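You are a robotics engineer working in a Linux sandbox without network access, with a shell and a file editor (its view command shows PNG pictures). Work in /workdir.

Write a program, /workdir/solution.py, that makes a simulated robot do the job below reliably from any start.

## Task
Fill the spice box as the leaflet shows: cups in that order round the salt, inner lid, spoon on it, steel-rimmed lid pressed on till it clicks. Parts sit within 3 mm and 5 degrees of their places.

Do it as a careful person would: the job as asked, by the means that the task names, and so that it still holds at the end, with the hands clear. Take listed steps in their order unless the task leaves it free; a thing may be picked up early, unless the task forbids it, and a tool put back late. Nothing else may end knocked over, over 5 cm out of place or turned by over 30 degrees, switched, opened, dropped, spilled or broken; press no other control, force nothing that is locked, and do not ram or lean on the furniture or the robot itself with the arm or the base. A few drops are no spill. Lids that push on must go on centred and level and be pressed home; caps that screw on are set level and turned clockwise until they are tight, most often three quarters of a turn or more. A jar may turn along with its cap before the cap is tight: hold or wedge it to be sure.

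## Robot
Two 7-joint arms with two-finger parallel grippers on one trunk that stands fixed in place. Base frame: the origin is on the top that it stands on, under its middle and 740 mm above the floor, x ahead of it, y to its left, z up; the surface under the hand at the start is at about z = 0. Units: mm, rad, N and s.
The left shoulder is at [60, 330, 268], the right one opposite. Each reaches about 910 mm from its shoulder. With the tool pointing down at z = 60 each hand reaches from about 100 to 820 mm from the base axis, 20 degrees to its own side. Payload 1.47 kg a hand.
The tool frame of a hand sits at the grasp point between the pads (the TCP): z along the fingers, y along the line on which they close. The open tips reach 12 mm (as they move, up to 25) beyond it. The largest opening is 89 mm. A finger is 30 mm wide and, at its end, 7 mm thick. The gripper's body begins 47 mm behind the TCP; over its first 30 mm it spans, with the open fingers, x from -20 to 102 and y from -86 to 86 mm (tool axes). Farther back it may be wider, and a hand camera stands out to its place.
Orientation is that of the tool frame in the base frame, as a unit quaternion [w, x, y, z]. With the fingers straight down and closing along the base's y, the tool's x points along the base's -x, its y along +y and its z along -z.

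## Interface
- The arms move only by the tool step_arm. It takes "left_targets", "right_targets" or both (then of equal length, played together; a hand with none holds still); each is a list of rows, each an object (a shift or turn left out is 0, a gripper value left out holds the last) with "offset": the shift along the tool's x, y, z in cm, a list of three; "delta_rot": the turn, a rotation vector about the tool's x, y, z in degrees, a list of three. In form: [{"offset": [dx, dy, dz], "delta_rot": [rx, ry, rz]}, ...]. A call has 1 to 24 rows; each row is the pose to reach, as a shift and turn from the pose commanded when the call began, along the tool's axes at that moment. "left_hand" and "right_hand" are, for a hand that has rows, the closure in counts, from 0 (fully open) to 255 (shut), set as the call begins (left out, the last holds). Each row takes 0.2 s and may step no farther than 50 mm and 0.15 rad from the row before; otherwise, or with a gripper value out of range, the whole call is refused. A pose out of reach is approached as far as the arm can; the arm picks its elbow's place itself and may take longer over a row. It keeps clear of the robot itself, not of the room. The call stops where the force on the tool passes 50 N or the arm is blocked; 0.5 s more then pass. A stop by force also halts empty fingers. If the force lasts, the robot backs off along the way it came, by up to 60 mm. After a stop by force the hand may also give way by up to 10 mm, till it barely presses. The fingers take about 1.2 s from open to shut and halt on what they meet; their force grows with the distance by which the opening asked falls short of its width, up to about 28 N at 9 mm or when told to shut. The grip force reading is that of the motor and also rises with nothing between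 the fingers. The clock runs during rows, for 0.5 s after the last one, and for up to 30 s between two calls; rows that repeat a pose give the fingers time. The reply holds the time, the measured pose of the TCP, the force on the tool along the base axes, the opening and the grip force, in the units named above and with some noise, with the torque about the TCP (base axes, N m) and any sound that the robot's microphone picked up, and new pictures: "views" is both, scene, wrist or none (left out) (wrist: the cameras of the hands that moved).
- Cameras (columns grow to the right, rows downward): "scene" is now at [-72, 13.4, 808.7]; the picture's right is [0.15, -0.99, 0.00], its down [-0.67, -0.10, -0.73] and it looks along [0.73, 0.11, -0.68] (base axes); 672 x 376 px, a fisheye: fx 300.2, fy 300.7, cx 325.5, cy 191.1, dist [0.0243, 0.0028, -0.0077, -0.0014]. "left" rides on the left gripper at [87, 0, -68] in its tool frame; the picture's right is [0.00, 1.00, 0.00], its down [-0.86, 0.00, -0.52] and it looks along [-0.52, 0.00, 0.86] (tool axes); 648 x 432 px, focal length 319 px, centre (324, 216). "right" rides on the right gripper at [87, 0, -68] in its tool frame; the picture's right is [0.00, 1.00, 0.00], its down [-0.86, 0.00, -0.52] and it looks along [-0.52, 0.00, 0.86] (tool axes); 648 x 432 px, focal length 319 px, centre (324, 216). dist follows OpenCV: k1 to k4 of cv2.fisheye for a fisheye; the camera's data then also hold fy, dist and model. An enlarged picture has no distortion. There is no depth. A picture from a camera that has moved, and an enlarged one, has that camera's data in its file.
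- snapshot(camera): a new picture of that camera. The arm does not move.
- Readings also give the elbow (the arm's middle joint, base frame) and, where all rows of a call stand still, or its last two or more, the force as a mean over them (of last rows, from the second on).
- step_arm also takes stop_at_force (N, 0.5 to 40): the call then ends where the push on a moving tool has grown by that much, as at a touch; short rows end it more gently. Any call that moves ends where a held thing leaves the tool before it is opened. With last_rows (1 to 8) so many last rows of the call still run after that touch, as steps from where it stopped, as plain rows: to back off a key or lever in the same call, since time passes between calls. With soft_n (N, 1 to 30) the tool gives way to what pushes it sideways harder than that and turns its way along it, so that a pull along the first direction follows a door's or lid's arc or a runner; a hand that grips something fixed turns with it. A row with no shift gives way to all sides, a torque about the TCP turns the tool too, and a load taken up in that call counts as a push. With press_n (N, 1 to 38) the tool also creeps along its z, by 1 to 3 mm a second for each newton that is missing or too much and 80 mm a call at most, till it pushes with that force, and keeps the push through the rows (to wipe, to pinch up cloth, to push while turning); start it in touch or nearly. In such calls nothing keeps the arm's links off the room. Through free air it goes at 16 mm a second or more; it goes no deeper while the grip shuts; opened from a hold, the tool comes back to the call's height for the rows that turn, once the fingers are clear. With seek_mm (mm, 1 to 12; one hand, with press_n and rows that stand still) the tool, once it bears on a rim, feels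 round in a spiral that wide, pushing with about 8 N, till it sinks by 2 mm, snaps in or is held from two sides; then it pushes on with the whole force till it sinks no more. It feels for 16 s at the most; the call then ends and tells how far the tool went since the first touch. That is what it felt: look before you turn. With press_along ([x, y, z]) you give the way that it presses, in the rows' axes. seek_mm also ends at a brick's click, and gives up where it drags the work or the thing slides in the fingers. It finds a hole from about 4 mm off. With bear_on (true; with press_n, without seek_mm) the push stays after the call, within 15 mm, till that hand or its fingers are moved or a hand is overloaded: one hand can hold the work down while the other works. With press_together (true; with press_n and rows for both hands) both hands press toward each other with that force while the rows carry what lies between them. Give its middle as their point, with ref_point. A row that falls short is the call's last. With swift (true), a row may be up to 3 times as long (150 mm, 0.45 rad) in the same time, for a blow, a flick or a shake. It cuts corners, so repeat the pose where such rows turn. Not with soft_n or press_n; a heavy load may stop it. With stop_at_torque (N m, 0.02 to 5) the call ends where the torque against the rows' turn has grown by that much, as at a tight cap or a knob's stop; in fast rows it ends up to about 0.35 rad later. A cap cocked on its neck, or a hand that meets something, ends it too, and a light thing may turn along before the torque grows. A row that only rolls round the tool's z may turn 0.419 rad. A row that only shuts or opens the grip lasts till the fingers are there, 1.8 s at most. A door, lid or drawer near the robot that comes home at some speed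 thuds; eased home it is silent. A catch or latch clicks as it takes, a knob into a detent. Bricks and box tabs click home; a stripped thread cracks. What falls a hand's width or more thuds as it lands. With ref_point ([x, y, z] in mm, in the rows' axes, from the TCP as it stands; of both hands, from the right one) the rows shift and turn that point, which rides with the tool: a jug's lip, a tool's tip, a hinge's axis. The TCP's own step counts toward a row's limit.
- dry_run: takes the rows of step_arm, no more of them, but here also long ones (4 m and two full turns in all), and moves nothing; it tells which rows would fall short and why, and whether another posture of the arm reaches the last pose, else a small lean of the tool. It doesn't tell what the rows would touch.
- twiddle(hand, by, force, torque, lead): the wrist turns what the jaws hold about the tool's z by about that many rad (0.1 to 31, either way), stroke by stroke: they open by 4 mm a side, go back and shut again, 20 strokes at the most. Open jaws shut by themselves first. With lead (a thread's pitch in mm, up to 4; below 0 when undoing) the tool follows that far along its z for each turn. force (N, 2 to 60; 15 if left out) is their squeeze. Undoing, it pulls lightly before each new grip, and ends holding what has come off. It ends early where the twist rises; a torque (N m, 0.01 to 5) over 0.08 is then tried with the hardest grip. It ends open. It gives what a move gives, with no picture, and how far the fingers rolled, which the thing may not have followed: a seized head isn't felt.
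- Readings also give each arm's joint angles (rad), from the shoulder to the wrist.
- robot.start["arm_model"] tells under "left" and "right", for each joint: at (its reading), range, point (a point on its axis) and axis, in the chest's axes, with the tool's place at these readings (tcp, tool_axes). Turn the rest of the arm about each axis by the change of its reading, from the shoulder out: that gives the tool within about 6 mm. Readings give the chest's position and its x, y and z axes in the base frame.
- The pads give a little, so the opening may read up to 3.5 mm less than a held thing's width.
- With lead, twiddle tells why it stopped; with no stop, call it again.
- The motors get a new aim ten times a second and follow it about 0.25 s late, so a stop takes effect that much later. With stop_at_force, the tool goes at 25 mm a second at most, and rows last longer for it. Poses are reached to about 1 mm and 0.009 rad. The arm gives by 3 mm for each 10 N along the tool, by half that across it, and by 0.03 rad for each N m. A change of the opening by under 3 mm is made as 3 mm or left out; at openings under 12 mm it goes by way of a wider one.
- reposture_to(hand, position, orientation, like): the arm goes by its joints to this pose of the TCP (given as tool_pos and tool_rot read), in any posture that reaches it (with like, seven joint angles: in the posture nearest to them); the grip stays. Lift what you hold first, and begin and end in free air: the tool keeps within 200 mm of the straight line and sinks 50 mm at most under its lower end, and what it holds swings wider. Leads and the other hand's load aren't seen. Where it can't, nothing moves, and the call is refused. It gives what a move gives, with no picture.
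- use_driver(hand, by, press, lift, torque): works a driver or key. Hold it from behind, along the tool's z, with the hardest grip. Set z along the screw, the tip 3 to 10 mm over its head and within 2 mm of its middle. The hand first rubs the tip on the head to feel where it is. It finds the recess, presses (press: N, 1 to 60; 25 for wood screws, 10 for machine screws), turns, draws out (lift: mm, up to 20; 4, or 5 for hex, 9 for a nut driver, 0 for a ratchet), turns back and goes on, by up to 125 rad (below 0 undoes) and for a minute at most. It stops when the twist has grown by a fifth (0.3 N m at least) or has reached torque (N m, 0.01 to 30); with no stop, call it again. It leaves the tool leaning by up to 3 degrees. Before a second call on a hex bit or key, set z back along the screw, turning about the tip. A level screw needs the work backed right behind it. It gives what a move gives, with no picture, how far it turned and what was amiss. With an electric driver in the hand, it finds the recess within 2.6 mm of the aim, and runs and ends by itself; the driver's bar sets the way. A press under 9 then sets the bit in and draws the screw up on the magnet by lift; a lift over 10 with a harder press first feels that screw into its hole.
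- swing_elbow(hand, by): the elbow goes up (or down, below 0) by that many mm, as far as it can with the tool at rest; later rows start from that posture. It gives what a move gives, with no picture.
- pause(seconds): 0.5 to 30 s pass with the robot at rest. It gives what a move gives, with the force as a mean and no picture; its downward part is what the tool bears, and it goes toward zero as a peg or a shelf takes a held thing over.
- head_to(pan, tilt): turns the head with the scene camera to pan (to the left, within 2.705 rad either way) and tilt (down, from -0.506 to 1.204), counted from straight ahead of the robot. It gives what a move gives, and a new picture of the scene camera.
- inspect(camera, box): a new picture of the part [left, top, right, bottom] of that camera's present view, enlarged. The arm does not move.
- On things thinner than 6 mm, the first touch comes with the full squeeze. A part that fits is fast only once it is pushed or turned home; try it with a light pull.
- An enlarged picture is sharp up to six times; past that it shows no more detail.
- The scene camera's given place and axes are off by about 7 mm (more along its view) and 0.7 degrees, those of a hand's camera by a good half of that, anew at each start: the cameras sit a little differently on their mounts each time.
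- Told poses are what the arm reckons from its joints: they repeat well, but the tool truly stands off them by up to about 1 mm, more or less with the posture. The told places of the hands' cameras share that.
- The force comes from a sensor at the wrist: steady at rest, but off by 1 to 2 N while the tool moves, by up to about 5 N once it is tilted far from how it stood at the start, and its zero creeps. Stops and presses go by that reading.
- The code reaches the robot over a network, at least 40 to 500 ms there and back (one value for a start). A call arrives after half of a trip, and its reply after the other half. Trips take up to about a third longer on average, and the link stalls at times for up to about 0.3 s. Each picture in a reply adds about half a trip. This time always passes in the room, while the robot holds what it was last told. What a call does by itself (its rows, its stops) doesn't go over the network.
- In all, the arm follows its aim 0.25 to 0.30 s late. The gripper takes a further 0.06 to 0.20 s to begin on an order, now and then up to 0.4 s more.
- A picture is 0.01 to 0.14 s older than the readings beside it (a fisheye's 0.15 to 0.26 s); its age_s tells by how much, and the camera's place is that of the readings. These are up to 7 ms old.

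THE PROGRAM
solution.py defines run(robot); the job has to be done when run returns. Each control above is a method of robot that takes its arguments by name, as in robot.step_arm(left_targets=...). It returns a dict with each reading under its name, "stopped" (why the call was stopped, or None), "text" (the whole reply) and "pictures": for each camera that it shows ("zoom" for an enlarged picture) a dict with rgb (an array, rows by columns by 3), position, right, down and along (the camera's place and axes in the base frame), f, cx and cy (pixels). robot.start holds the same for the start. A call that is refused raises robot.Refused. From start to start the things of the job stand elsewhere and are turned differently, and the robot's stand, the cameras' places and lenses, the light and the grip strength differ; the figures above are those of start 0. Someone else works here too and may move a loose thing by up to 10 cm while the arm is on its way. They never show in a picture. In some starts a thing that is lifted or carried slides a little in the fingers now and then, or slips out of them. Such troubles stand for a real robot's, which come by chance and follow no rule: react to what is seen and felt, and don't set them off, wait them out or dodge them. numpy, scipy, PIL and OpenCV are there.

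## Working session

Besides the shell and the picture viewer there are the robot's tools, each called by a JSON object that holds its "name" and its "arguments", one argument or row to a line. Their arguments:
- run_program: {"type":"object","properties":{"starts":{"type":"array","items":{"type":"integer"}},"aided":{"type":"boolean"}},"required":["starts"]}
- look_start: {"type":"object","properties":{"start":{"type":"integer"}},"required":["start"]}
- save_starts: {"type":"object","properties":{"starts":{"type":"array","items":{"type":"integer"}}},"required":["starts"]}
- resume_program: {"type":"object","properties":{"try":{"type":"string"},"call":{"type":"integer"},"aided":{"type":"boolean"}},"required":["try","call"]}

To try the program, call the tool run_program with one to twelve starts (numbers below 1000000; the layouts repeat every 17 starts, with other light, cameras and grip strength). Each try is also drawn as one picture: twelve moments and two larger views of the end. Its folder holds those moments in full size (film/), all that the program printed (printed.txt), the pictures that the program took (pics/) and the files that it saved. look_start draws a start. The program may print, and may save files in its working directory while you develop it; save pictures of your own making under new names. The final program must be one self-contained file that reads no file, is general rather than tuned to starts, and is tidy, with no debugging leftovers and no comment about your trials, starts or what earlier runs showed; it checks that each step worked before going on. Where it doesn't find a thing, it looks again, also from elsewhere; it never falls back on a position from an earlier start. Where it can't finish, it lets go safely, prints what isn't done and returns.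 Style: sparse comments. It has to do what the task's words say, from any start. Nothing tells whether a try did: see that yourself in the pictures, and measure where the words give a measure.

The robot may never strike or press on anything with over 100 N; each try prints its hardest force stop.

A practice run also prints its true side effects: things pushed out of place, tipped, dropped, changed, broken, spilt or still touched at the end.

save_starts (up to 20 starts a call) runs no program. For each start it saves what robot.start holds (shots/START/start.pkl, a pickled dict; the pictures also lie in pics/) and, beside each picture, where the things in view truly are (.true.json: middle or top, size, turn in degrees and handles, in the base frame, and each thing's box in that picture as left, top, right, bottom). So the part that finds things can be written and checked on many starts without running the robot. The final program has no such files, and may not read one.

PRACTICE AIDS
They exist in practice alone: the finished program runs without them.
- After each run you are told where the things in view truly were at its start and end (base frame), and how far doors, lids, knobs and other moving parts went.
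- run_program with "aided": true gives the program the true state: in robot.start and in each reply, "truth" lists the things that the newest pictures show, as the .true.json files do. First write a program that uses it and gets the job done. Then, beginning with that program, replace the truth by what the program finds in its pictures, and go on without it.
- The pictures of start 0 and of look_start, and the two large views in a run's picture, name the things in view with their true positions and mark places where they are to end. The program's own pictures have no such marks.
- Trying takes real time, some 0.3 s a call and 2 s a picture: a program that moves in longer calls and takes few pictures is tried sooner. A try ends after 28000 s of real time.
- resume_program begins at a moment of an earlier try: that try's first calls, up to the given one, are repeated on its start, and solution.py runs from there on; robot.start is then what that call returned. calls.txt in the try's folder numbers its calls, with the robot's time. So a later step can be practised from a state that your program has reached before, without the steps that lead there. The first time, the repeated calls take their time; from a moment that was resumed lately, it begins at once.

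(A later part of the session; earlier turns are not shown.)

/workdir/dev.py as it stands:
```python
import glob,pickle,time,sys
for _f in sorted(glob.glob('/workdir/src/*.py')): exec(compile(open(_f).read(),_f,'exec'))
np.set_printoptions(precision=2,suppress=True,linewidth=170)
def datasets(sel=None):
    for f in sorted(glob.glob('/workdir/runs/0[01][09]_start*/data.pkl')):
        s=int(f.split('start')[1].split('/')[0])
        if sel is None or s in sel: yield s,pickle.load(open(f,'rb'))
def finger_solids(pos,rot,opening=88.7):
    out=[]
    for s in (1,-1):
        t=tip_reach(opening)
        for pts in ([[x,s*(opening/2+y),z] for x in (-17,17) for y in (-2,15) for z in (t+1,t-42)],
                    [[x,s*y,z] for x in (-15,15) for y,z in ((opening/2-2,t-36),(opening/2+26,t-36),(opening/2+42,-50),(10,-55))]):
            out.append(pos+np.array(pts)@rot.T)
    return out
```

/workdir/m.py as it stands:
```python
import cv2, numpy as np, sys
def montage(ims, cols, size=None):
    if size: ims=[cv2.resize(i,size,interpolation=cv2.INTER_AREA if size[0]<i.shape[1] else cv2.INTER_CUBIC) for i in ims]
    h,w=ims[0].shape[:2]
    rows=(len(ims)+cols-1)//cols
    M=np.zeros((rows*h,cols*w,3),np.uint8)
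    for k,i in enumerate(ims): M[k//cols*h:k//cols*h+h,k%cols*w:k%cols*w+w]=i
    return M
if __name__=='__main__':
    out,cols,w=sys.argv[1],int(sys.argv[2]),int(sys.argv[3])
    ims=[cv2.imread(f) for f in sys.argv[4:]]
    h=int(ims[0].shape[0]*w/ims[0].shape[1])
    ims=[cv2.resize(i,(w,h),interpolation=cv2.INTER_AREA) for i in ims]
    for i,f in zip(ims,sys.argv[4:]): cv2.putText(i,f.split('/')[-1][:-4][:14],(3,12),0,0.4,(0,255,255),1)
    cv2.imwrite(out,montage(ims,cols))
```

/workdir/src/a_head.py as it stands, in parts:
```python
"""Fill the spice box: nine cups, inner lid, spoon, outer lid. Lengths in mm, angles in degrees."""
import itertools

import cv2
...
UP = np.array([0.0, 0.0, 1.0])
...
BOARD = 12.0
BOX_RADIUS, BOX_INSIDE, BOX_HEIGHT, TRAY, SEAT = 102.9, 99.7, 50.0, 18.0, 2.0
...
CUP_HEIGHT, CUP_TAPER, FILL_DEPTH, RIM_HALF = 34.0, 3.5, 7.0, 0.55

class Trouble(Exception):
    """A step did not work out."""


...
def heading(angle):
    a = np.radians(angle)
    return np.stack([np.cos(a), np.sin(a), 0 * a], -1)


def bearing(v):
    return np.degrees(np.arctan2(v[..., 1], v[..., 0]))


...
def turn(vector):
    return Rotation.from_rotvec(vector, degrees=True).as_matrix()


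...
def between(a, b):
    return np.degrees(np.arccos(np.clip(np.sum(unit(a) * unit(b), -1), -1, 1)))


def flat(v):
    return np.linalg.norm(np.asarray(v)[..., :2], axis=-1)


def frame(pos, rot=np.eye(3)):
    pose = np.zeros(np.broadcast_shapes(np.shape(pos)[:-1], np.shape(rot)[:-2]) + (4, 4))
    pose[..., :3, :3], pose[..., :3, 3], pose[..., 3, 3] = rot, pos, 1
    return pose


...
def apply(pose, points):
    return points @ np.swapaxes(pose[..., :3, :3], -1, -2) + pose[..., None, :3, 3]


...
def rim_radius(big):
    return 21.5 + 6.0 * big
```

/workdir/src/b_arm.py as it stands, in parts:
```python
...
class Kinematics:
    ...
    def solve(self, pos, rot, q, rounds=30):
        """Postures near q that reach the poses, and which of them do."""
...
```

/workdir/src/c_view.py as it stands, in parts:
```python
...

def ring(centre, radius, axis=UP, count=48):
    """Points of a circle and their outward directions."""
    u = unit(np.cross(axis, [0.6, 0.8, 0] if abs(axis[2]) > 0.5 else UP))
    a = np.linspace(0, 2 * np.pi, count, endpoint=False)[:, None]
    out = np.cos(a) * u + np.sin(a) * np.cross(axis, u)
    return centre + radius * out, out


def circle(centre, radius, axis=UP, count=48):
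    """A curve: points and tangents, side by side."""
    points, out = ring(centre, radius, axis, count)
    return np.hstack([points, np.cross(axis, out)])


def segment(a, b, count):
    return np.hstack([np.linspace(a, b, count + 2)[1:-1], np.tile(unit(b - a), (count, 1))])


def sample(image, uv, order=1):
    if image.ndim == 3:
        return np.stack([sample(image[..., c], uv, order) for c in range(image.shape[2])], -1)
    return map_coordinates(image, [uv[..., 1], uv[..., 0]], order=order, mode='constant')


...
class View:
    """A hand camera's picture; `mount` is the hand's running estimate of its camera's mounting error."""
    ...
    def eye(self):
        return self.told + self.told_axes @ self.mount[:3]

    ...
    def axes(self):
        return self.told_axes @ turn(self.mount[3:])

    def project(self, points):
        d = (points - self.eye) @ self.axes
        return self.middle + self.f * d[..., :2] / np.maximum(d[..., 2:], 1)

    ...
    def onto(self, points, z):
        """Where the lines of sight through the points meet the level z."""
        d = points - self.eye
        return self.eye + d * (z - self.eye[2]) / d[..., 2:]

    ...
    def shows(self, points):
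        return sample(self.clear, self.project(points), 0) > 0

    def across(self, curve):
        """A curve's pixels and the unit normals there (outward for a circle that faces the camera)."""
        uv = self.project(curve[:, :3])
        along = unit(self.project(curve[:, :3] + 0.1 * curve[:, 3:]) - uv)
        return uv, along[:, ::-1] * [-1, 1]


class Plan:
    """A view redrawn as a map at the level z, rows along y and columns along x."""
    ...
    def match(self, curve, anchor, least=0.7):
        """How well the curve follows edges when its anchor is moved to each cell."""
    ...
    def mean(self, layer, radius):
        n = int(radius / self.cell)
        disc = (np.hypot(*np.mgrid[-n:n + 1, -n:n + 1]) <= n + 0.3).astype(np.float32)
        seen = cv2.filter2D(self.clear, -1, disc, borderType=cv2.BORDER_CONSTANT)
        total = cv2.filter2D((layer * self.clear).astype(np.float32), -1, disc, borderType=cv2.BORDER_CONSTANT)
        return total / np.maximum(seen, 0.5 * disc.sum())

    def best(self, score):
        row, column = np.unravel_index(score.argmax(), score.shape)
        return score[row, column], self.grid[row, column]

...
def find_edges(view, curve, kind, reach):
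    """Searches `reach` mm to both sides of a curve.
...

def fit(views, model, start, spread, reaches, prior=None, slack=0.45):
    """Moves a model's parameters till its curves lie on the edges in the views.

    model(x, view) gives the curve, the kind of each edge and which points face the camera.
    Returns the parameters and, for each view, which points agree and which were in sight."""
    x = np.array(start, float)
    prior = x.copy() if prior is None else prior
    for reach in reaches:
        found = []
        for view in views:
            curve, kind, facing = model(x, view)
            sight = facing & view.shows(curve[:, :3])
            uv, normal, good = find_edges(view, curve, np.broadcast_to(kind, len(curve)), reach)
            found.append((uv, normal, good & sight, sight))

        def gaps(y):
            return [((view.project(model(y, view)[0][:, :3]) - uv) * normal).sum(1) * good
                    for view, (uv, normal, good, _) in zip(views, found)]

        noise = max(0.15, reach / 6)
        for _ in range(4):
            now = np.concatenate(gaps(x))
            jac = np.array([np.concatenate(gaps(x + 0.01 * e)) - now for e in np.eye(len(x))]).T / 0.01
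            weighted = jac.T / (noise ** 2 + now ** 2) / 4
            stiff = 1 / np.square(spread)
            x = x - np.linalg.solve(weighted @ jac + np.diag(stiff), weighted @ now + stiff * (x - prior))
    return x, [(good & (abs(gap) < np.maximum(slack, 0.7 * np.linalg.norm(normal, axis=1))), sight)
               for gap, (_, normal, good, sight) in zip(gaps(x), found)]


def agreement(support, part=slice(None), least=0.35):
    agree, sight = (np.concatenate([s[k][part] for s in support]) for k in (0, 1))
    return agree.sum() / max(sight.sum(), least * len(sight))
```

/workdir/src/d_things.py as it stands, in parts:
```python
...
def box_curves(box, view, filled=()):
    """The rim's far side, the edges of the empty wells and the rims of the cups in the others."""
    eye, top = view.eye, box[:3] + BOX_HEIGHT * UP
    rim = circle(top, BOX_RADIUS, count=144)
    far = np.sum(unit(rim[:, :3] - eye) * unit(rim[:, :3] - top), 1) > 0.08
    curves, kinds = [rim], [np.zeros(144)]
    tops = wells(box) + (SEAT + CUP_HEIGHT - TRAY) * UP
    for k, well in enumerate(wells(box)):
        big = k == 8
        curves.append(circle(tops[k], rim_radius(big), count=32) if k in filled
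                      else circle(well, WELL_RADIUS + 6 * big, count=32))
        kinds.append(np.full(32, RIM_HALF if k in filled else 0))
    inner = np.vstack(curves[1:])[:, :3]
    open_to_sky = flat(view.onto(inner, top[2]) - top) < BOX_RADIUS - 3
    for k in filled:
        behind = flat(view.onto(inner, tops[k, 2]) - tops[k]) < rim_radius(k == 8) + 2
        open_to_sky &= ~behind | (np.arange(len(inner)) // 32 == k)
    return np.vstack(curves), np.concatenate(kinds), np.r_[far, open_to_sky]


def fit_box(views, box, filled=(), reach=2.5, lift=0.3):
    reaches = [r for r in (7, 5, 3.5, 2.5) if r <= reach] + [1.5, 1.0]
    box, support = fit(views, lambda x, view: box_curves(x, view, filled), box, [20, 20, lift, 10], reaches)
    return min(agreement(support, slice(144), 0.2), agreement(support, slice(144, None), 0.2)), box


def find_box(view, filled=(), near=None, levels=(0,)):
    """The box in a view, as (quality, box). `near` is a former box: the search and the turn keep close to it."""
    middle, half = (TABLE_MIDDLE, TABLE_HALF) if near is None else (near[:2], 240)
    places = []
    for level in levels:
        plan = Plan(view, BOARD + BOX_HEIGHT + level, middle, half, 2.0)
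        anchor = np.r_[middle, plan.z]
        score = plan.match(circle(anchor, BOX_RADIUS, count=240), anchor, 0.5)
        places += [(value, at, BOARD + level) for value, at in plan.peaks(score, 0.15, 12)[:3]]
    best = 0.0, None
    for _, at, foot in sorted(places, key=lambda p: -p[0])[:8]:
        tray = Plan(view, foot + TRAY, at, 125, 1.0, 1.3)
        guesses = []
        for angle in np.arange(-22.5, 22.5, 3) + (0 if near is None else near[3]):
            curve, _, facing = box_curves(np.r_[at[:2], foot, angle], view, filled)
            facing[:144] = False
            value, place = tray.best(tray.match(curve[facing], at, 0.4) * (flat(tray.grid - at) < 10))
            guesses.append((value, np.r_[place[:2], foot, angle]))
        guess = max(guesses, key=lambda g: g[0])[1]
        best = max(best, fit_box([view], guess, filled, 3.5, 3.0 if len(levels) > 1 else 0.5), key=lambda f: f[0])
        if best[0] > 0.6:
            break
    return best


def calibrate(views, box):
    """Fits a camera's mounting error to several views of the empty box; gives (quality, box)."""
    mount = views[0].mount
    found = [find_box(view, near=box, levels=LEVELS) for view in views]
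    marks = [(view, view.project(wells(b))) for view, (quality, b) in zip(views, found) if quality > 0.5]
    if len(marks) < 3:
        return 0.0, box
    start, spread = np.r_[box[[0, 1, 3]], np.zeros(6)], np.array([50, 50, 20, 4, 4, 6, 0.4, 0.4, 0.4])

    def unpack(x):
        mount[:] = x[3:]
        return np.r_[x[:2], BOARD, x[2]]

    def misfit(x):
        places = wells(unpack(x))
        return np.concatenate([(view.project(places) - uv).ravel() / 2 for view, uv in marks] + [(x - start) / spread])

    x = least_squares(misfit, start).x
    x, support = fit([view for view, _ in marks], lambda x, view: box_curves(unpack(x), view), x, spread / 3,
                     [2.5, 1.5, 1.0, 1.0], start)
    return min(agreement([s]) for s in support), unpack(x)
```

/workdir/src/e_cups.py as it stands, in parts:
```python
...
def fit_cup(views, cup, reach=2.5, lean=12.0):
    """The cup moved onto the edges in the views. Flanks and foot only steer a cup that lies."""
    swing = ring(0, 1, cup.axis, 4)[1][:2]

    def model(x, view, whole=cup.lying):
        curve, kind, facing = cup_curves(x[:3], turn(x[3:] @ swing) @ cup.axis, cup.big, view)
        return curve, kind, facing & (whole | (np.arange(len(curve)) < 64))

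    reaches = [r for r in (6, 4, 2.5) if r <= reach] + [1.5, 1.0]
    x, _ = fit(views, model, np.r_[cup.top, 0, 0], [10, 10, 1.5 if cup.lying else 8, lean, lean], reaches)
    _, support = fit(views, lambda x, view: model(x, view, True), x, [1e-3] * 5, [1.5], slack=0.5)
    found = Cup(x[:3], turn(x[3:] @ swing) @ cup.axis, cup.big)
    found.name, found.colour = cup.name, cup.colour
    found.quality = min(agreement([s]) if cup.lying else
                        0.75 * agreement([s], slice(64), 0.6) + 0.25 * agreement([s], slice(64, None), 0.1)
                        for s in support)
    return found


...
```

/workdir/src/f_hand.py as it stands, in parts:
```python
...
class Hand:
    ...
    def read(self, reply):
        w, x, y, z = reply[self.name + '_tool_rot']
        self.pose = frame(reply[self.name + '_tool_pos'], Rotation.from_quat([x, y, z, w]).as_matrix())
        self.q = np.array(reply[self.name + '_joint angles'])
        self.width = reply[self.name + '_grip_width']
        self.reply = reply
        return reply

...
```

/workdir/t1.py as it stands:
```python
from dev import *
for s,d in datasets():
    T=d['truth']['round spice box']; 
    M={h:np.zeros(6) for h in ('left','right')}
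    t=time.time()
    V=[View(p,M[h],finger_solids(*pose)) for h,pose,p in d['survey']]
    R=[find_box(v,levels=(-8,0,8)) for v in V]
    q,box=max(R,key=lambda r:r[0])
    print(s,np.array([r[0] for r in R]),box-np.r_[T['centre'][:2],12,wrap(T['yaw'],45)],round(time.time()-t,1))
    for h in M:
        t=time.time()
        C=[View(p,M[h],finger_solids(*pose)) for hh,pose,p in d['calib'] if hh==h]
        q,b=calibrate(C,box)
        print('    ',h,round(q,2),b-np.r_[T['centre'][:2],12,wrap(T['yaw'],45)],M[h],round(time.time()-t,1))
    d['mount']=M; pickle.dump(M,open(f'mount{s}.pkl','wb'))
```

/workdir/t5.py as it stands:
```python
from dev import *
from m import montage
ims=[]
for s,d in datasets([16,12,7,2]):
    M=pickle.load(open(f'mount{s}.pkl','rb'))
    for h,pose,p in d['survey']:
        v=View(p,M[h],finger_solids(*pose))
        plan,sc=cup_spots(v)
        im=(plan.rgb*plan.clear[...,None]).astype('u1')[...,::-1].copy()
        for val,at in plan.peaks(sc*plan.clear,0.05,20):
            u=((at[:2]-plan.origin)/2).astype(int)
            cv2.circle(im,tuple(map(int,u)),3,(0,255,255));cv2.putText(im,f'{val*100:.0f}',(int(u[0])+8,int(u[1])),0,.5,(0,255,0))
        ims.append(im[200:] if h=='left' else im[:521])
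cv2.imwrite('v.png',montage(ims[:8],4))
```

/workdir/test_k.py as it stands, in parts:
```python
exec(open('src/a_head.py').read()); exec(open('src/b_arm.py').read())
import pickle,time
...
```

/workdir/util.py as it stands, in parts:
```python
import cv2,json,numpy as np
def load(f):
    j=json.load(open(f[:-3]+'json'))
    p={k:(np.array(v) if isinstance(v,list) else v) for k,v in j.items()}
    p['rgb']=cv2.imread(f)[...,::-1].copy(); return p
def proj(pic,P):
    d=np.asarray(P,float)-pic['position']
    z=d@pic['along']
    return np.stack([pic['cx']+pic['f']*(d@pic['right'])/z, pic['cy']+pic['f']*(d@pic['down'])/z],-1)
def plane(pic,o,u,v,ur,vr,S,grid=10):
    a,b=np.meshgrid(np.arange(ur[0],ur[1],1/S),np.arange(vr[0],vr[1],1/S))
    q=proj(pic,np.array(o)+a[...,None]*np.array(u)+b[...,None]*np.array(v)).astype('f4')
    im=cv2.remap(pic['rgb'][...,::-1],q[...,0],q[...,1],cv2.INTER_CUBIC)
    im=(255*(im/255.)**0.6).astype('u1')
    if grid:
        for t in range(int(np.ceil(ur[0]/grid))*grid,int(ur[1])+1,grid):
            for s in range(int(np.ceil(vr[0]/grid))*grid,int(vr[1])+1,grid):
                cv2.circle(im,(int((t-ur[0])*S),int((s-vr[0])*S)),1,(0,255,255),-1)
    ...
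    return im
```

View /workdir/v.png

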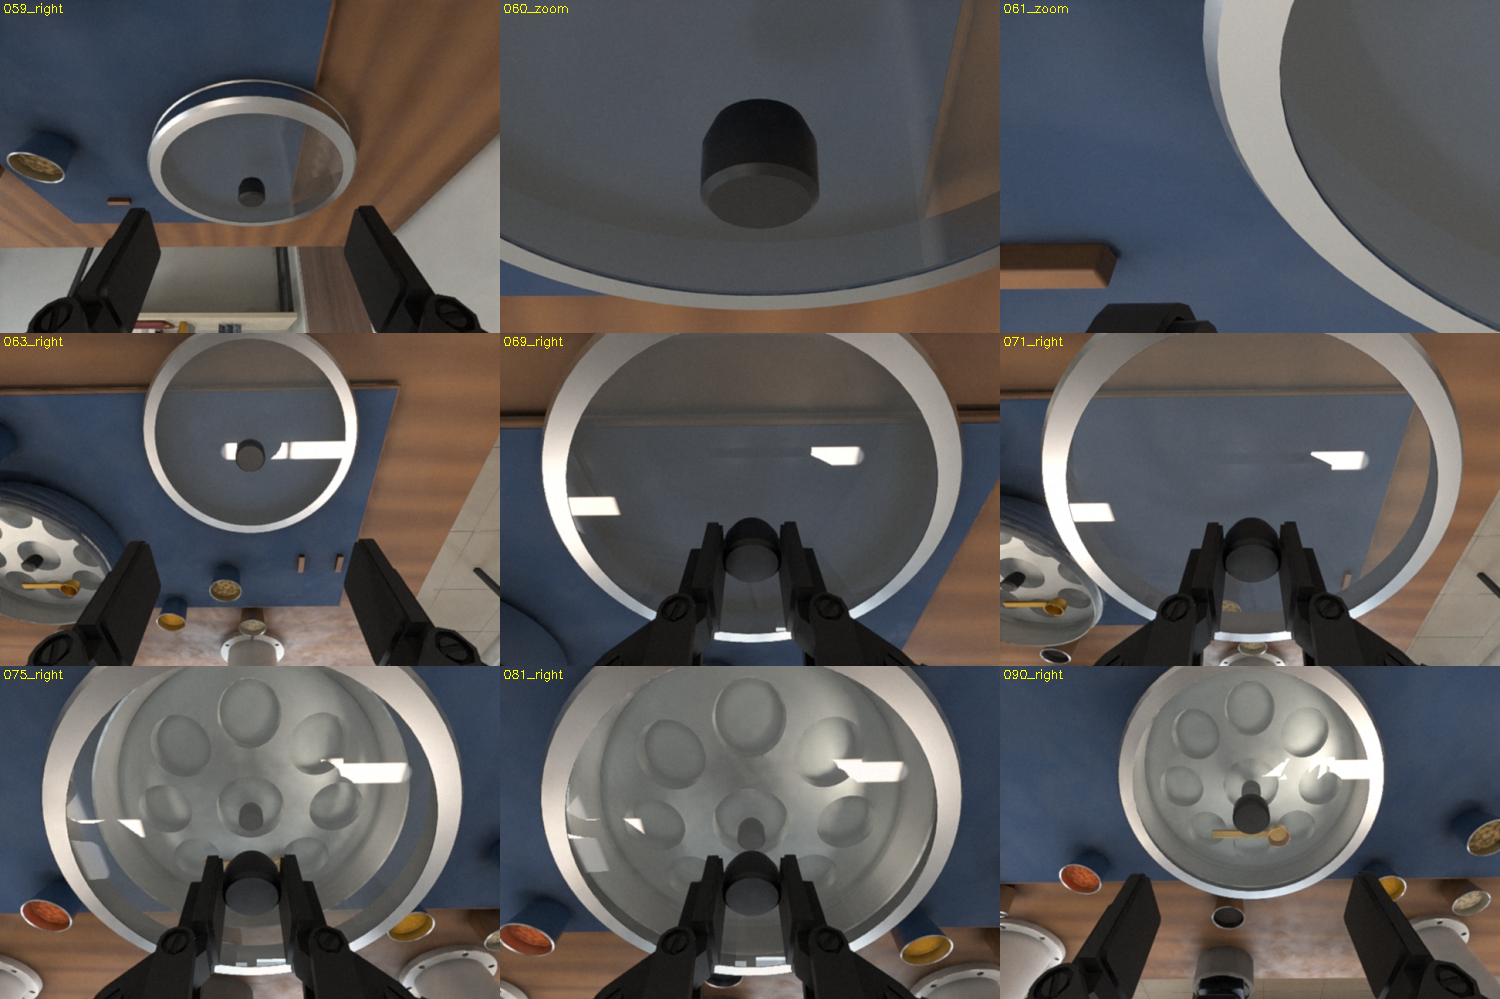

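```bash
cd /workdir
cat > t6.py <<'E'
from dev import *
from m import montage
import util
D=pickle.load(open('lids.pkl','rb')); M=pickle.load(open('mount0.pkl','rb'))
def V(tag):
    for t,h,pose,w,p,T in D:
        if t==tag: return View(p,M[h],[apply(pose,s) for s in finger_solids(w)])
def Z(n,h): return View(util.load(f'runs/012_start0/pics/{n}_zoom.png'),M[h])
def acc(views,c,rs,zs):
    A=np.zeros((len(zs),len(rs)))
    F=[]
    for v in views:
        g=np.sqrt(v.smooth+4); gy,gx=np.gradient(g,axis=(0,1)); F.append((gx,gy))
    for i,z in enumerate(zs):
        for j,r in enumerate(rs):
            cv=circle(np.r_[c,z],r,count=90); tot=0
            for v,(gx,gy) in zip(views,F):
                uv,n=v.across(cv); ok=v.shows(cv[:,:3])
                d=np.abs(sample(gx,uv)*n[:,:1]+sample(gy,uv)*n[:,1:]).mean(1)
                tot+=(np.tanh(d/0.25)*ok).sum()/max(ok.sum(),30)
            A[i,j]=tot/len(views)
    top=(A>=maximum_filter(A,5))
    for i,j in sorted(zip(*np.nonzero(top)),key=lambda p:-A[p])[:5]: print('   r',round(rs[j],2),'z',round(zs[i],2),round(A[i,j],2))
    return cv2.resize((A[::-1]*255).astype('u1'),(400,400),interpolation=cv2.INTER_NEAREST)
ims=[]
n='deep window lid'; vs=[V(n+' side'),V(n+' hover'),V(n+' near')]
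def centre(vs,c,r,z,kind):
    x,s=fit(vs,lambda x,v:(circle(x[:3],x[3],count=120),kind,np.ones(120,bool)),[*c,z,r],[3,3,3,3],[2.5,1.5,1,1]); print(x,agreement(s)); return x[:2]
print('outer');ims.append(acc(vs,[485,-332],np.arange(85,110,.5),np.arange(8,46,.5)))
print('outer knob');ims.append(acc(vs+[Z('060','right')],[485,-332],np.arange(8,17,.25),np.arange(36,64,.5)))
n='flat inner lid'; vs=[V(n+' side'),V(n+' hover'),V(n+' near')]
print('inner');ims.append(acc(vs,[420,195],np.arange(85,102,.5),np.arange(8,22,.5)))
print('inner knob');ims.append(acc(vs+[Z('005','left')],[420,195],np.arange(4,12,.25),np.arange(10,37,.5)))
vs=[V('spoon side'),Z('033','right'),Z('036','right'),V('spoon near')]
print('bowl');ims.append(acc(vs,[308,-457],np.arange(6,14,.25),np.arange(16,35,.5)))
im=Plan(vs[2],23,[308,-428],50,0.25).rgb[...,::-1].astype('u1')[:400,:400]
cv2.imwrite('v.png',montage([cv2.cvtColor(i,cv2.COLOR_GRAY2BGR) for i in ims]+[im],3))
E
python3 t6.py
```

```text
Traceback (most recent call last):
  File "/workdir/t6.py", line 26, in <module>
    n='deep window lid'; vs=[V(n+' side'),V(n+' hover'),V(n+' near')]
                             ~^^^^^^^^^^^
  File "/workdir/t6.py", line 7, in V
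    if t==tag: return View(p,M[h],[apply(pose,s) for s in finger_solids(w)])
                                                          ~~~~~~~~~~~~~^^^
TypeError: finger_solids() missing 1 required positional argument: 'rot'
```

View /workdir/v.png

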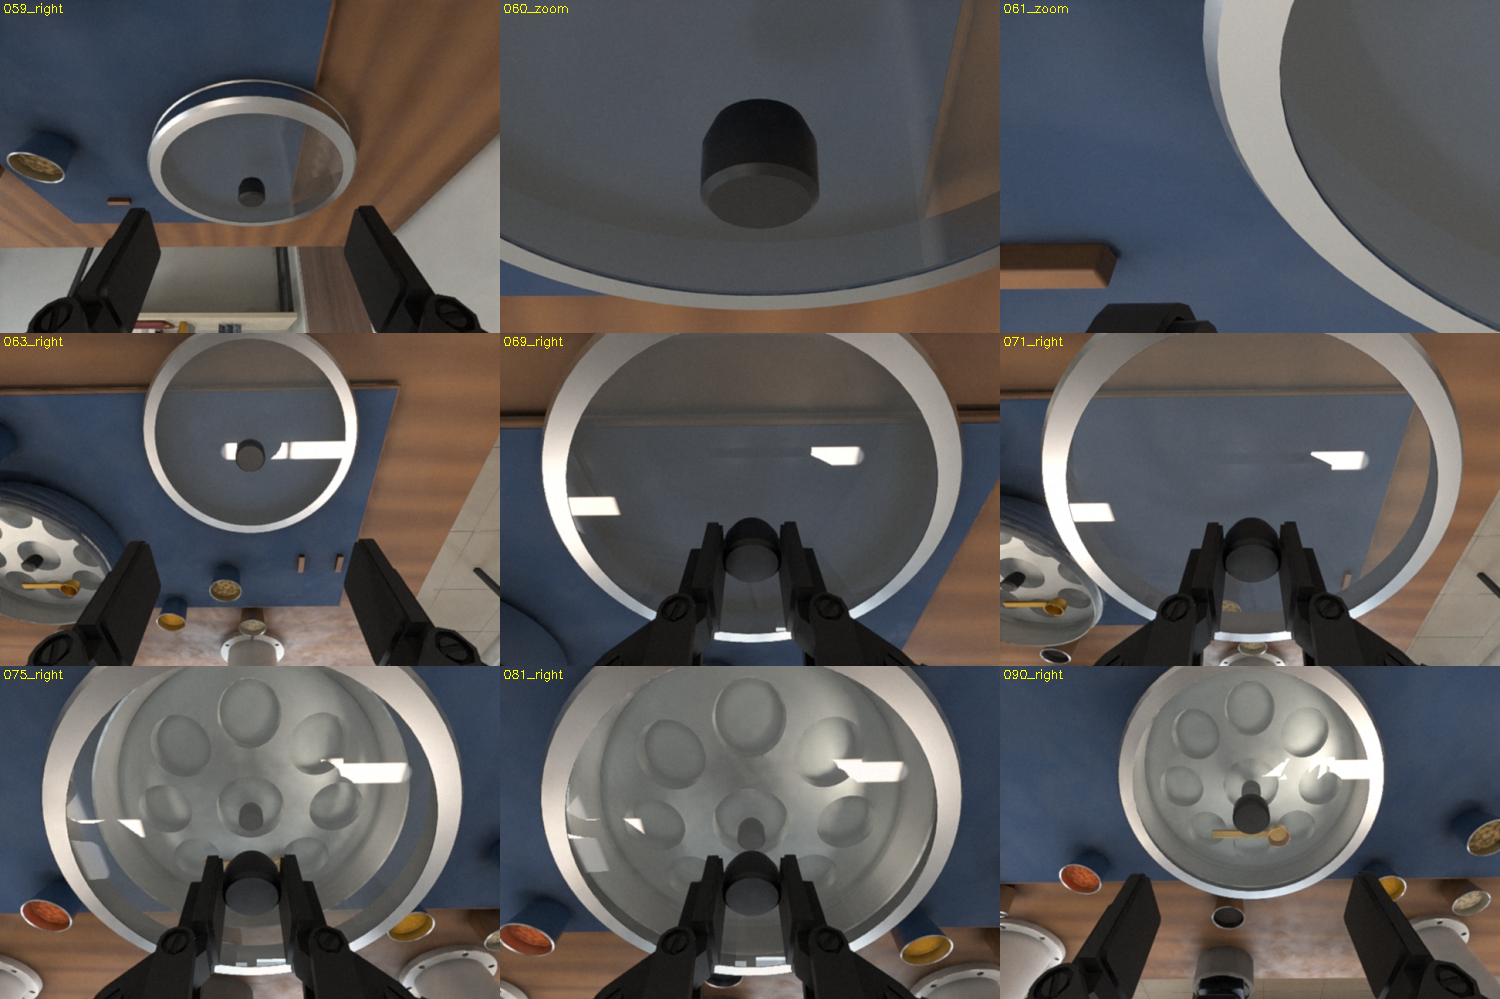

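```bash
cd /workdir && python3 - <<'E'
s=open('dev.py').read()
s=s[:s.index('def finger_solids')]+'''def fs(pos,rot,opening=88.7):
    return [apply(frame(pos,rot),s) for s in finger_solids(opening)]
'''
open('dev.py','w').write(s)
E
sed -i 's/finger_solids(\*pose)/fs(*pose)/' t1.py t5.py; python3 t6.py
```

```text
outer
   r 94.0 z 36.5 0.94
   r 104.0 z 37.5 0.9
   r 106.5 z 34.5 0.87
   r 109.0 z 15.5 0.45
   r 93.5 z 43.5 0.45
outer knob
   r 12.5 z 59.5 0.74
   r 14.0 z 57.0 0.74
   r 13.25 z 40.0 0.64
   r 11.5 z 55.5 0.45
   r 8.75 z 47.0 0.36
inner
   r 98.5 z 20.5 0.66
   r 95.0 z 16.0 0.56
   r 99.5 z 12.5 0.35
   r 100.0 z 9.0 0.32
   r 94.0 z 21.5 0.27
inner knob
   r 9.0 z 32.0 0.89
   r 7.0 z 34.0 0.76
   r 8.5 z 19.0 0.69
   r 7.5 z 16.5 0.67
   r 9.25 z 22.5 0.65
bowl
   r 11.75 z 30.0 0.89
   r 10.25 z 21.0 0.74
   r 8.0 z 24.5 0.58
   r 8.0 z 26.0 0.57
   r 8.0 z 16.5 0.56
```

View /workdir/v.png

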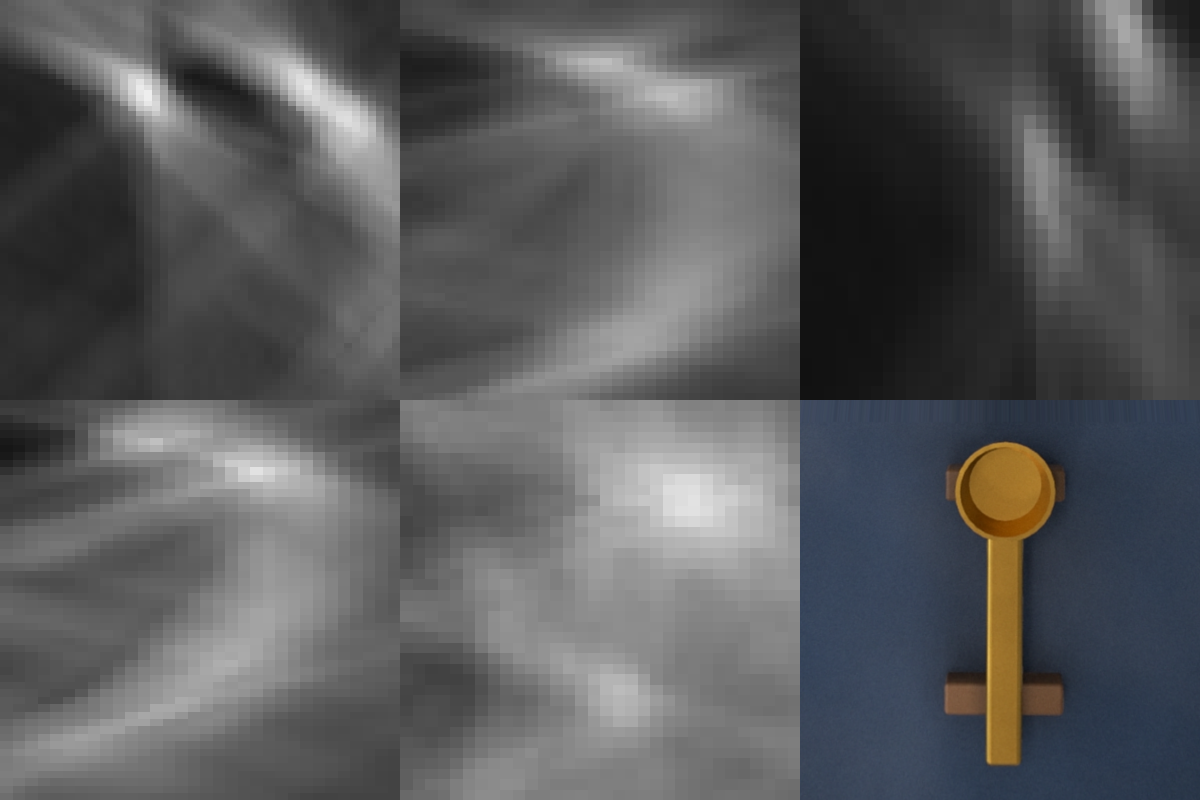

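```bash
cd /workdir
rm src/e_cups.py; cat > src/e_parts.py <<'E'


# ---------------------------------------------------------------- loose parts

def cone(eye, upper, lower, count):
    """Upper circle, lower circle and flanks of a round body given by two (radius, height), and what faces the eye."""
    (r1, z1), (r0, z0) = upper, lower
    top, foot = circle(z1 * UP, r1, count), circle(z0 * UP, r0, count // 2)
    taper = (r1 - r0) / (z1 - z0)
    cos = (r1 + taper * (eye[2] - z1)) / max(flat(eye), 1e-6)
    sides = heading(bearing(eye) + np.degrees(np.arccos(np.clip(cos, -1, 1))) * np.array([1, -1]))
    flanks = [segment(r1 * out + z1 * UP, r0 * out + z0 * UP, count // 8) for out in sides]
    facing = [np.sum((np.cross(c[:, 3:], UP) - taper * UP) * (eye - c[:, :3]), 1) > 0 for c in (top, foot)]
    facing = [facing[0] | (eye[2] > z1), facing[1] | (eye[2] < z0), np.full(count // 4, cos < 0.75)]
    return np.vstack([top, foot] + flanks), np.concatenate(facing)


class Part:
    """A loose part. Its pose has z along its axis; curves() gives its edges in its own frame, the telling ones first."""
    name = None
    pose = None
    quality = 0.0
    lying = False
    cell = 1.0

    @property
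    def pos(self):
        return self.pose[:3, 3]

    @property
    def tilt(self):
        return between(self.pose[:3, 2], UP)

    def at(self, pose):
        other = copy.copy(self)
        other.pose = pose
        return other

    def edges(self, pose, view):
        curve, kind, facing = self.curves((view.eye - pose[:3, 3]) @ pose[:3, :3])
        return np.hstack([apply(pose, curve[:, :3]), curve[:, 3:] @ pose[:3, :3].T]), kind, facing

    def steering(self, count):
        return np.ones(count, bool)

    def fitted(self, views, spread, reach=2.5, axes=np.eye(3)):
        """A copy moved onto the edges in the views; `spread` is the doubt in its shift and turn along the axes."""
        def pose(x):
            return frame(self.pos + axes @ x[:3], turn(axes @ x[3:]) @ self.pose[:3, :3])

        def model(x, view):
            curve, kind, facing = self.edges(pose(x), view)
            return curve, kind, facing & self.steering(len(curve))

        x, _ = fit(views, model, np.zeros(6), spread, [r for r in (6, 4, 2.5) if r <= reach] + [1.5, 1.0])
        found = self.at(pose(x))
        found.quality = min(found.rate(support(view, *self.edges(found.pose, view))) for view in views)
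        return found

    def search(self, view, near, within):
        """The best match within some distance of a point, over the ways in which the part may rest."""
        plan = Plan(view, 25, near, within + self.radius + 25, max(self.cell, within / 150))
        anchor = np.r_[near[:2], 25]
        inside = flat(plan.grid - anchor) < within
        found = []
        for stances, spread, bonus in self.stances():
            scored = []
            for part, rot, height in stances:
                curve, _, facing = part.edges(frame(view.onto(anchor, height), rot), view)
                value, place = plan.best(plan.match(curve[facing], anchor) * inside)
                scored.append((value, part.at(frame(view.onto(place, height), rot))))
            for _, guess in sorted(scored, key=lambda s: -s[0])[:2]:
                guess = guess.fitted([view], spread, 2.5 if plan.cell < 1.5 else 4)
                found.append((guess.quality + bonus, guess))
        return max(found, key=lambda f: f[0])[1]


class Cup(Part):
    """Its frame lies halfway up its axis."""
    colour = None
    cell = 0.8
    enough = 0.66

    def __init__(self, big=None):
        self.big = big
        self.radius = rim_radius(big is not False) + RIM_HALF
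        self.width = 2 * self.radius

    @property
    def lying(self):
        return self.pose[2, 2] < 0.5

    def curves(self, eye):
        radius, top = rim_radius(self.big), CUP_HEIGHT / 2
        body, facing = cone(eye, (radius, top), (radius - CUP_TAPER, 0.8 - top), 64)
        fill = circle((top - FILL_DEPTH) * UP, radius - 1.4, 32)
        mouth = eye[2] - top > 0.1 * np.linalg.norm(eye)
        through = fill[:, :3] + (eye - fill[:, :3]) * FILL_DEPTH / max(eye[2] - top + FILL_DEPTH, 1)
        kind = np.r_[np.full(64, RIM_HALF * mouth), np.zeros(80)]
        return np.vstack([body, fill]), kind, np.r_[facing, mouth & (flat(through) < radius - 1.5)]

    def steering(self, count):
        return self.lying | (np.arange(count) < 64)

    def rate(self, seen):
        if self.lying:
            return 0.2 + 0.8 * agreement(seen)
        return 0.75 * agreement(seen, slice(64), 0.6) + 0.25 * agreement(seen, slice(64, None), 0.1)

    def stances(self):
        cups = [Cup(False), Cup(True)] if self.big is None else [self]
        upright = [(cup, np.eye(3), level + CUP_HEIGHT / 2) for cup in cups for level in (0, BOARD)]
        leaning = [(cup, turn(25 * heading(a)), 23) for cup in cups for a in range(0, 360, 20)]
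        lying = [(cup, turn(84 * heading(a)), cup.radius + 3) for cup in cups for a in range(0, 360, 15)]
        return (upright, UPRIGHT, 0.04), (leaning, FREE, 0), (lying, [10, 10, 4, 12, 12, 12], -0.03)

    def measure_colour(self, view):
        """Hue, brightness and graininess of the filling."""
        steps = np.arange(-11, 11.1, 0.5)
        grid = np.stack(np.meshgrid(steps, steps, [CUP_HEIGHT / 2 - FILL_DEPTH]), -1)[:, :, 0]
        image = np.log(sample(view.smooth, view.project(apply(self.pose, grid))) + 6)
        red, green, blue = np.median(image, axis=(0, 1))
        grain = gaussian_filter(image.mean(2), 1.5) - gaussian_filter(image.mean(2), 5)
        self.colour = np.array([red - green, green - blue, green, np.log(np.median(abs(grain)) + 0.004)])


class Lid(Part):
    """Its frame lies in the middle of its foot."""
    enough = 0.55

    def curves(self, eye):
        knob, facing = cone(eye, *self.knob, 32)
        rings = [circle(height * UP, radius, 96) for radius, height, _ in self.rings]
        kind = np.r_[np.zeros(len(knob)), np.repeat([r[2] for r in self.rings], 96)]
        return np.vstack([knob] + rings), kind, np.r_[facing, np.ones(96 * len(rings), bool)]

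    def rate(self, seen):
        return self.knob_share * agreement(seen, slice(56), 0.25) + (1 - self.knob_share) * agreement(seen, slice(56, 152))

    def stances(self):
        return [([(self, np.eye(3), level) for level in (-4, 4, BOARD, 20, self.home)], [10, 10, 8, 1, 1, 1], 0)]


class InnerLid(Lid):
    name, radius, width, height, home = 'inner lid', 98.5, 18.0, 21.0, BOARD + SEAT + CUP_HEIGHT
    knob, rings, knob_share = ((9.0, 19.6), (8.0, 4.5)), [(98.5, 8.0, 0)], 0.6


class OuterLid(Lid):
    name, radius, width, height, home = 'steel-rimmed lid', 107.0, 28.3, 48.0, BOARD + 40.0
    knob, rings, knob_share = ((14.0, 45.2), (13.2, 28.0)), [(94.0, 24.8, 1)], 0.2


class Spoon(Part):
    """Its frame lies in the middle of its underside, x toward the bowl."""
    name, radius, width, height = 'spoon', 41.0, 9.0, 11.0
    enough = 0.55

    def curves(self, eye):
        corners = np.array([[17, -4.5, 3], [-41, -4.5, 3], [-41, 4.5, 3], [17, 4.5, 3]])
        handle = [segment(a, b, n) for a, b, n in zip(corners, corners[1:], (24, 4, 24))]
        curve = np.vstack([circle([29, 0, 10.5], 11.8, 32)] + handle)
        return curve, np.zeros(len(curve)), np.ones(len(curve), bool)

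    def rate(self, seen):
        return (agreement(seen, slice(32), 0.5) + agreement(seen, slice(32, None), 0.2)) / 2

    def stances(self):
        return [([(self, turn(a * UP), 16) for a in range(0, 360, 8)], [10, 10, 8, 1, 1, 12], 0)]
E
python3 - <<'E'
s=open('src/c_view.py').read()
old=s[s.index("def ring("):s.index("def segment")]
s=s.replace(old,'''def circle(centre, radius, count):
    """A curve: points and tangents, side by side."""
    angles = np.arange(count) * 360 / count
    return np.hstack([centre + radius * heading(angles), heading(angles + 90)])


''')
old=s[s.index("def fit(views"):]
s=s.replace(old,'''def support(view, curve, kind, facing):
    """Which points of a curve lie on an edge, and which are in sight."""
    sight = facing & view.shows(curve[:, :3])
    uv, normal, good = find_edges(view, curve, kind, 1.3)
    gap = ((view.project(curve[:, :3]) - uv) * normal).sum(1)
    return sight & good & (abs(gap) < np.maximum(0.5, 0.7 * np.linalg.norm(normal, axis=1))), sight


def agreement(seen, part=slice(None), least=0.35):
    agree, sight = seen[0][part], seen[1][part]
    return agree.sum() / max(sight.sum(), least * len(sight))


def fit(views, model, start, spread, reaches):
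    """Moves a model's parameters till its curves lie on the edges in the views.

    model(x, view) gives the curve, the kind of each edge and which points face the camera."""
    x = np.array(start, float)
    stiff = 1 / np.square(spread)
    for reach in reaches:
        found = []
        for view in views:
            curve, kind, facing = model(x, view)
            uv, normal, good = find_edges(view, curve, kind, reach)
            found.append((view, uv, normal * (good & facing & view.shows(curve[:, :3]))[:, None]))

        def gaps(y):
            return np.concatenate([((view.project(model(y, view)[0][:, :3]) - uv) * normal).sum(1)
                                   for view, uv, normal in found])

        now = gaps(x)
        jac = np.array([gaps(x + 0.01 * e) - now for e in np.eye(len(x))]).T / 0.01
        step = np.zeros(len(x))
        for _ in range(6):
            weighted = jac.T / (max(0.15, reach / 6) ** 2 + (now + jac @ step) ** 2) / 4
            step = -np.linalg.solve(weighted @ jac + np.diag(stiff), weighted @ now + stiff * (x - start))
        x += step
    return x
''')
open('src/c_view.py','w').write(s)
s=open('src/e_parts.py').read()
s=s.replace("x, _ = fit(views","x = fit(views")
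open('src/e_parts.py','w').write(s)
s=open('src/d_things.py').read()
s=s.replace("count=144","144").replace("count=32","32").replace("count=240","240")
s=s.replace('''    box, support = fit(views, lambda x, view: box_curves(x, view, filled), box, [20, 20, lift, 10], reaches)
    return min(agreement(support, slice(144), 0.2), agreement(support, slice(144, None), 0.2)), box''','''    box = fit([view], lambda x, view: box_curves(x, view, filled), box, [20, 20, lift, 10], reaches)
    seen = support(view, *box_curves(box, view, filled))
    return min(agreement(seen, slice(144), 0.2), agreement(seen, slice(144, None), 0.2)), box''').replace("def fit_box(views,","def fit_box(view,").replace("fit_box([view],","fit_box(view,")
s=s.replace('''    x = least_squares(misfit, start).x
    x, support = fit([view for view, _ in marks], lambda x, view: box_curves(unpack(x), view), x, spread / 3,
                     [2.5, 1.5, 1.0, 1.0], start)
    return min(agreement([s]) for s in support), unpack(x)''','''    views = [view for view, _ in marks]
    x = least_squares(misfit, start).x
    box = unpack(fit(views, lambda x, view: box_curves(unpack(x), view), x, spread / 4, [2.5, 1.5, 1.0, 1.0]))
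    return min(agreement(support(view, *box_curves(box, view))) for view in views), box''')
open('src/d_things.py','w').write(s)
s=open('src/a_head.py').read()
s=s.replace("import itertools\n","import copy\n")
s=s.replace("class Trouble","UPRIGHT, FREE = [10, 10, 8, 0.2, 0.2, 1], [10, 10, 8, 12, 12, 12]  # doubts in a fit\n\n\nclass Trouble").replace("0.55\n\n\nUPRIGHT","0.55\n\nUPRIGHT")
open('src/a_head.py','w').write(s)
E
cat > t3.py <<'E'
from dev import *
rng=np.random.default_rng(0);E=[];C={}
for s,d in datasets(list(map(int,sys.argv[1:])) or None):
    M=pickle.load(open(f'mount{s}.pkl','rb'))
    for h,n,z in d['cups']:
        T=d['truth'][n];v=View(z,M[h]);t=time.time()
        c=Cup().search(v,v.onto(np.array(T['centre'],float),25)+rng.uniform(-8,8,3),32)
        e=c.pos-T['centre'];tilt=c.tilt
        E.append(np.r_[e,tilt-T['tilt'],c.quality])
        if not c.lying: c.measure_colour(v); C.setdefault(n,[]).append(c.colour)
        if abs(e[:2]).max()>3.5 or abs(e[2])>5 or abs(tilt-T['tilt'])>4 or c.quality<0.72 or c.big!=('salt' in n) or T['tilt']>60:
            print(s,n[:6],e,round(tilt),T['tilt'],round(bearing(c.pose[:3,2])),c.big,round(c.quality,2),round(time.time()-t,1))
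print(np.mean(E,0),np.std(E,0),len(E))
for n,c in C.items(): print(n[:8],len(c),np.mean(c,0),np.std(c,0),np.min(c,0),np.max(c,0))
pickle.dump(C,open('colours.pkl','wb'))
E
cat > t7.py <<'E'
from dev import *
for s,d in datasets(list(map(int,sys.argv[1:])) or None):
    M=pickle.load(open(f'mount{s}.pkl','rb'))
    V=[View(p,M[h],fs(*pose)) for h,pose,p in d['survey']]
    for P,n in ((InnerLid(),'flat inner lid'),(OuterLid(),'deep window lid')):
        t=time.time(); T=d['truth'][n]; o=''
        for v in V:
            c=P.search(v,v.eye,420); e=c.pos-np.r_[T['centre'][:2],12]
            o+=f" {c.quality:.2f}"+(str(e.round(0)) if flat(e)<20 else '-')
        print(s,n[:5],o,round(time.time()-t,1))
E
python3 t3.py > o1.txt & python3 t7.py 0 16 7 12 9 1; wait; cat o1.txt
```

```text
16 flat   0.42- 0.63[ 1. -2. -2.] 0.28- 0.32- 0.7
16 deep   0.10- 0.16- 0.13[-1.  4. 45.] 0.97[ 2.  0. -3.] 0.7
0 flat   0.35- 0.57[ 1. -2. -2.] 0.34- 0.22- 0.7
0 deep   0.31- 0.10- 0.16[ 8. -4.  2.] 0.90[ 2.  1. -4.] 0.7
1 flat   0.55[ 1. -2. -3.] 0.77[  3.  -6. -11.] 0.61- 0.23- 0.7
1 deep   0.12- 0.05- 0.21[-4.  4. 38.] 0.15[ 7. -4. 10.] 0.7
12 flat   0.39- 0.61[ 1. -1. -2.] 0.39- 0.36- 0.7
12 deep   0.35- 0.17- 0.16[-1.  4. 41.] 0.13[12. -6. 13.] 0.7
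7 flat   0.64[ 2. -4. -2.] 0.59[ 2. -4. -0.] 0.64- 0.25- 0.7
7 deep   0.08- 0.10- 0.52- 0.10[  7. -11.   7.] 0.7
9 flat   0.29- 0.45- 0.25- 0.60- 0.7
9 deep   0.59- 0.45- 0.12[ 7.  3. 13.] 0.11[ 9. 10.  4.] 0.7
16 mustar [1.84 0.75 6.21] 84 84 176 False 0.71 0.6
16 red le [-3.59 17.53  1.4 ] 41 24 -72 False 0.82 0.6
16 urad d [2.5  3.05 9.25] 82 83 -85 False 0.89 0.6
1 salt c [-2.41  5.51  0.9 ] 86 23 133 False 0.61 0.6
11 urad d [-0.03  1.99  5.58] 0 0 40 False 0.83 0.6
2 salt c [-9.4   3.49 -0.91] 33 0 -22 True 0.81 0.6
33 mustar [ 2.27 -1.32  9.31] 82 84 175 False 0.85 0.6
33 urad d [2.18 4.27 7.46] 82 83 -86 False 0.87 0.6
4 urad d [5.13 0.78 5.57] 0 0 52 False 0.76 0.6
50 mustar [ 0.98 -0.36  7.58] 84 84 175 False 0.72 0.6
50 urad d [0.66 2.78 7.16] 82 83 -85 False 0.89 0.6
7 mustar [ 0.69 -4.24  1.58] 0 0 46 False 0.88 0.6
7 chilli [-1.14 -4.12 -2.18] 0 0 64 False 0.87 0.6
[-0.22  0.2   0.87  0.8   0.88] [1.58 2.08 2.64 6.46 0.05] 128
mustard  12 [ 0.07  0.01  3.92 -3.92] [0.03 0.03 0.14 0.04] [-0.01 -0.05  3.77 -4.  ] [ 0.11  0.06  4.21 -3.84]
chilli p 15 [ 0.91  0.1   3.96 -4.19] [0.03 0.03 0.17 0.08] [ 0.84  0.04  3.67 -4.33] [ 0.97  0.15  4.28 -4.05]
red lent 14 [ 0.62  0.5   4.49 -3.14] [0.03 0.03 0.18 0.02] [ 0.55  0.45  4.16 -3.18] [ 0.68  0.56  4.75 -3.11]
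salt cup 14 [ 0.01  0.03  5.27 -4.42] [0.03 0.02 0.16 0.04] [-0.05 -0.02  4.98 -4.53] [ 0.05  0.08  5.51 -4.37]
turmeric 15 [ 0.32  1.13  4.84 -4.24] [0.03 0.04 0.13 0.06] [ 0.26  1.05  4.67 -4.34] [ 0.38  1.19  5.15 -4.11]
cardamom 15 [-0.15  0.61  4.62 -3.  ] [0.03 0.02 0.15 0.05] [-0.2   0.58  4.43 -3.1 ] [-0.09  0.64  5.07 -2.91]
coriande 15 [ 0.19  0.4   4.59 -2.69] [0.03 0.03 0.16 0.04] [ 0.15  0.34  4.32 -2.73] [ 0.25  0.44  4.87 -2.61]
urad dal 12 [ 0.07  0.17  5.08 -3.09] [0.03 0.02 0.16 0.04] [ 0.03  0.14  4.84 -3.16] [ 0.12  0.22  5.42 -3.03]
cumin se 9 [ 0.23  0.27  4.22 -3.14] [0.02 0.02 0.11 0.04] [ 0.19  0.25  4.08 -3.23] [ 0.27  0.3   4.47 -3.06]
```

```bash
cd /workdir
cat > t8.py <<'E'
from dev import *
from m import montage
ims=[]
def draw(v,curve,facing,S=2.0,c=None):
    im=cv2.resize((255*(v.rgb[...,::-1]/255)**.7).astype('u1'),None,fx=S,fy=S,interpolation=cv2.INTER_CUBIC)
    for u in v.project(curve[facing,:3]): cv2.circle(im,tuple(int(x) for x in (u+.5)*S),1,(0,255,255),-1)
    u=(v.project(c)+.5)*S
    return cv2.getRectSubPix(im,(500,500),(float(u[0]),float(u[1])))
for s,d in datasets([16,33,1]):
    M=pickle.load(open(f'mount{s}.pkl','rb'))
    for h,n,z in d['cups']:
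        T=d['truth'][n];v=View(z,M[h])
        if T['tilt']>60 or (s==1 and 'salt' in n) or (s==16 and 'lent' in n):
            c=Cup().search(v,v.onto(np.array(T['centre'],float),25),32)
            if T['tilt']>60:
                c.pose[:3,3]=v.onto(c.pos,20); c=c.fitted([v],[5,5,.01,10,10,10])
            cv,k,f=c.edges(c.pose,v); ims.append(draw(v,cv,f,c=c.pos))
cv2.imwrite('v.png',montage(ims,3))
E
python3 t8.py
```

```text
(no output)
```

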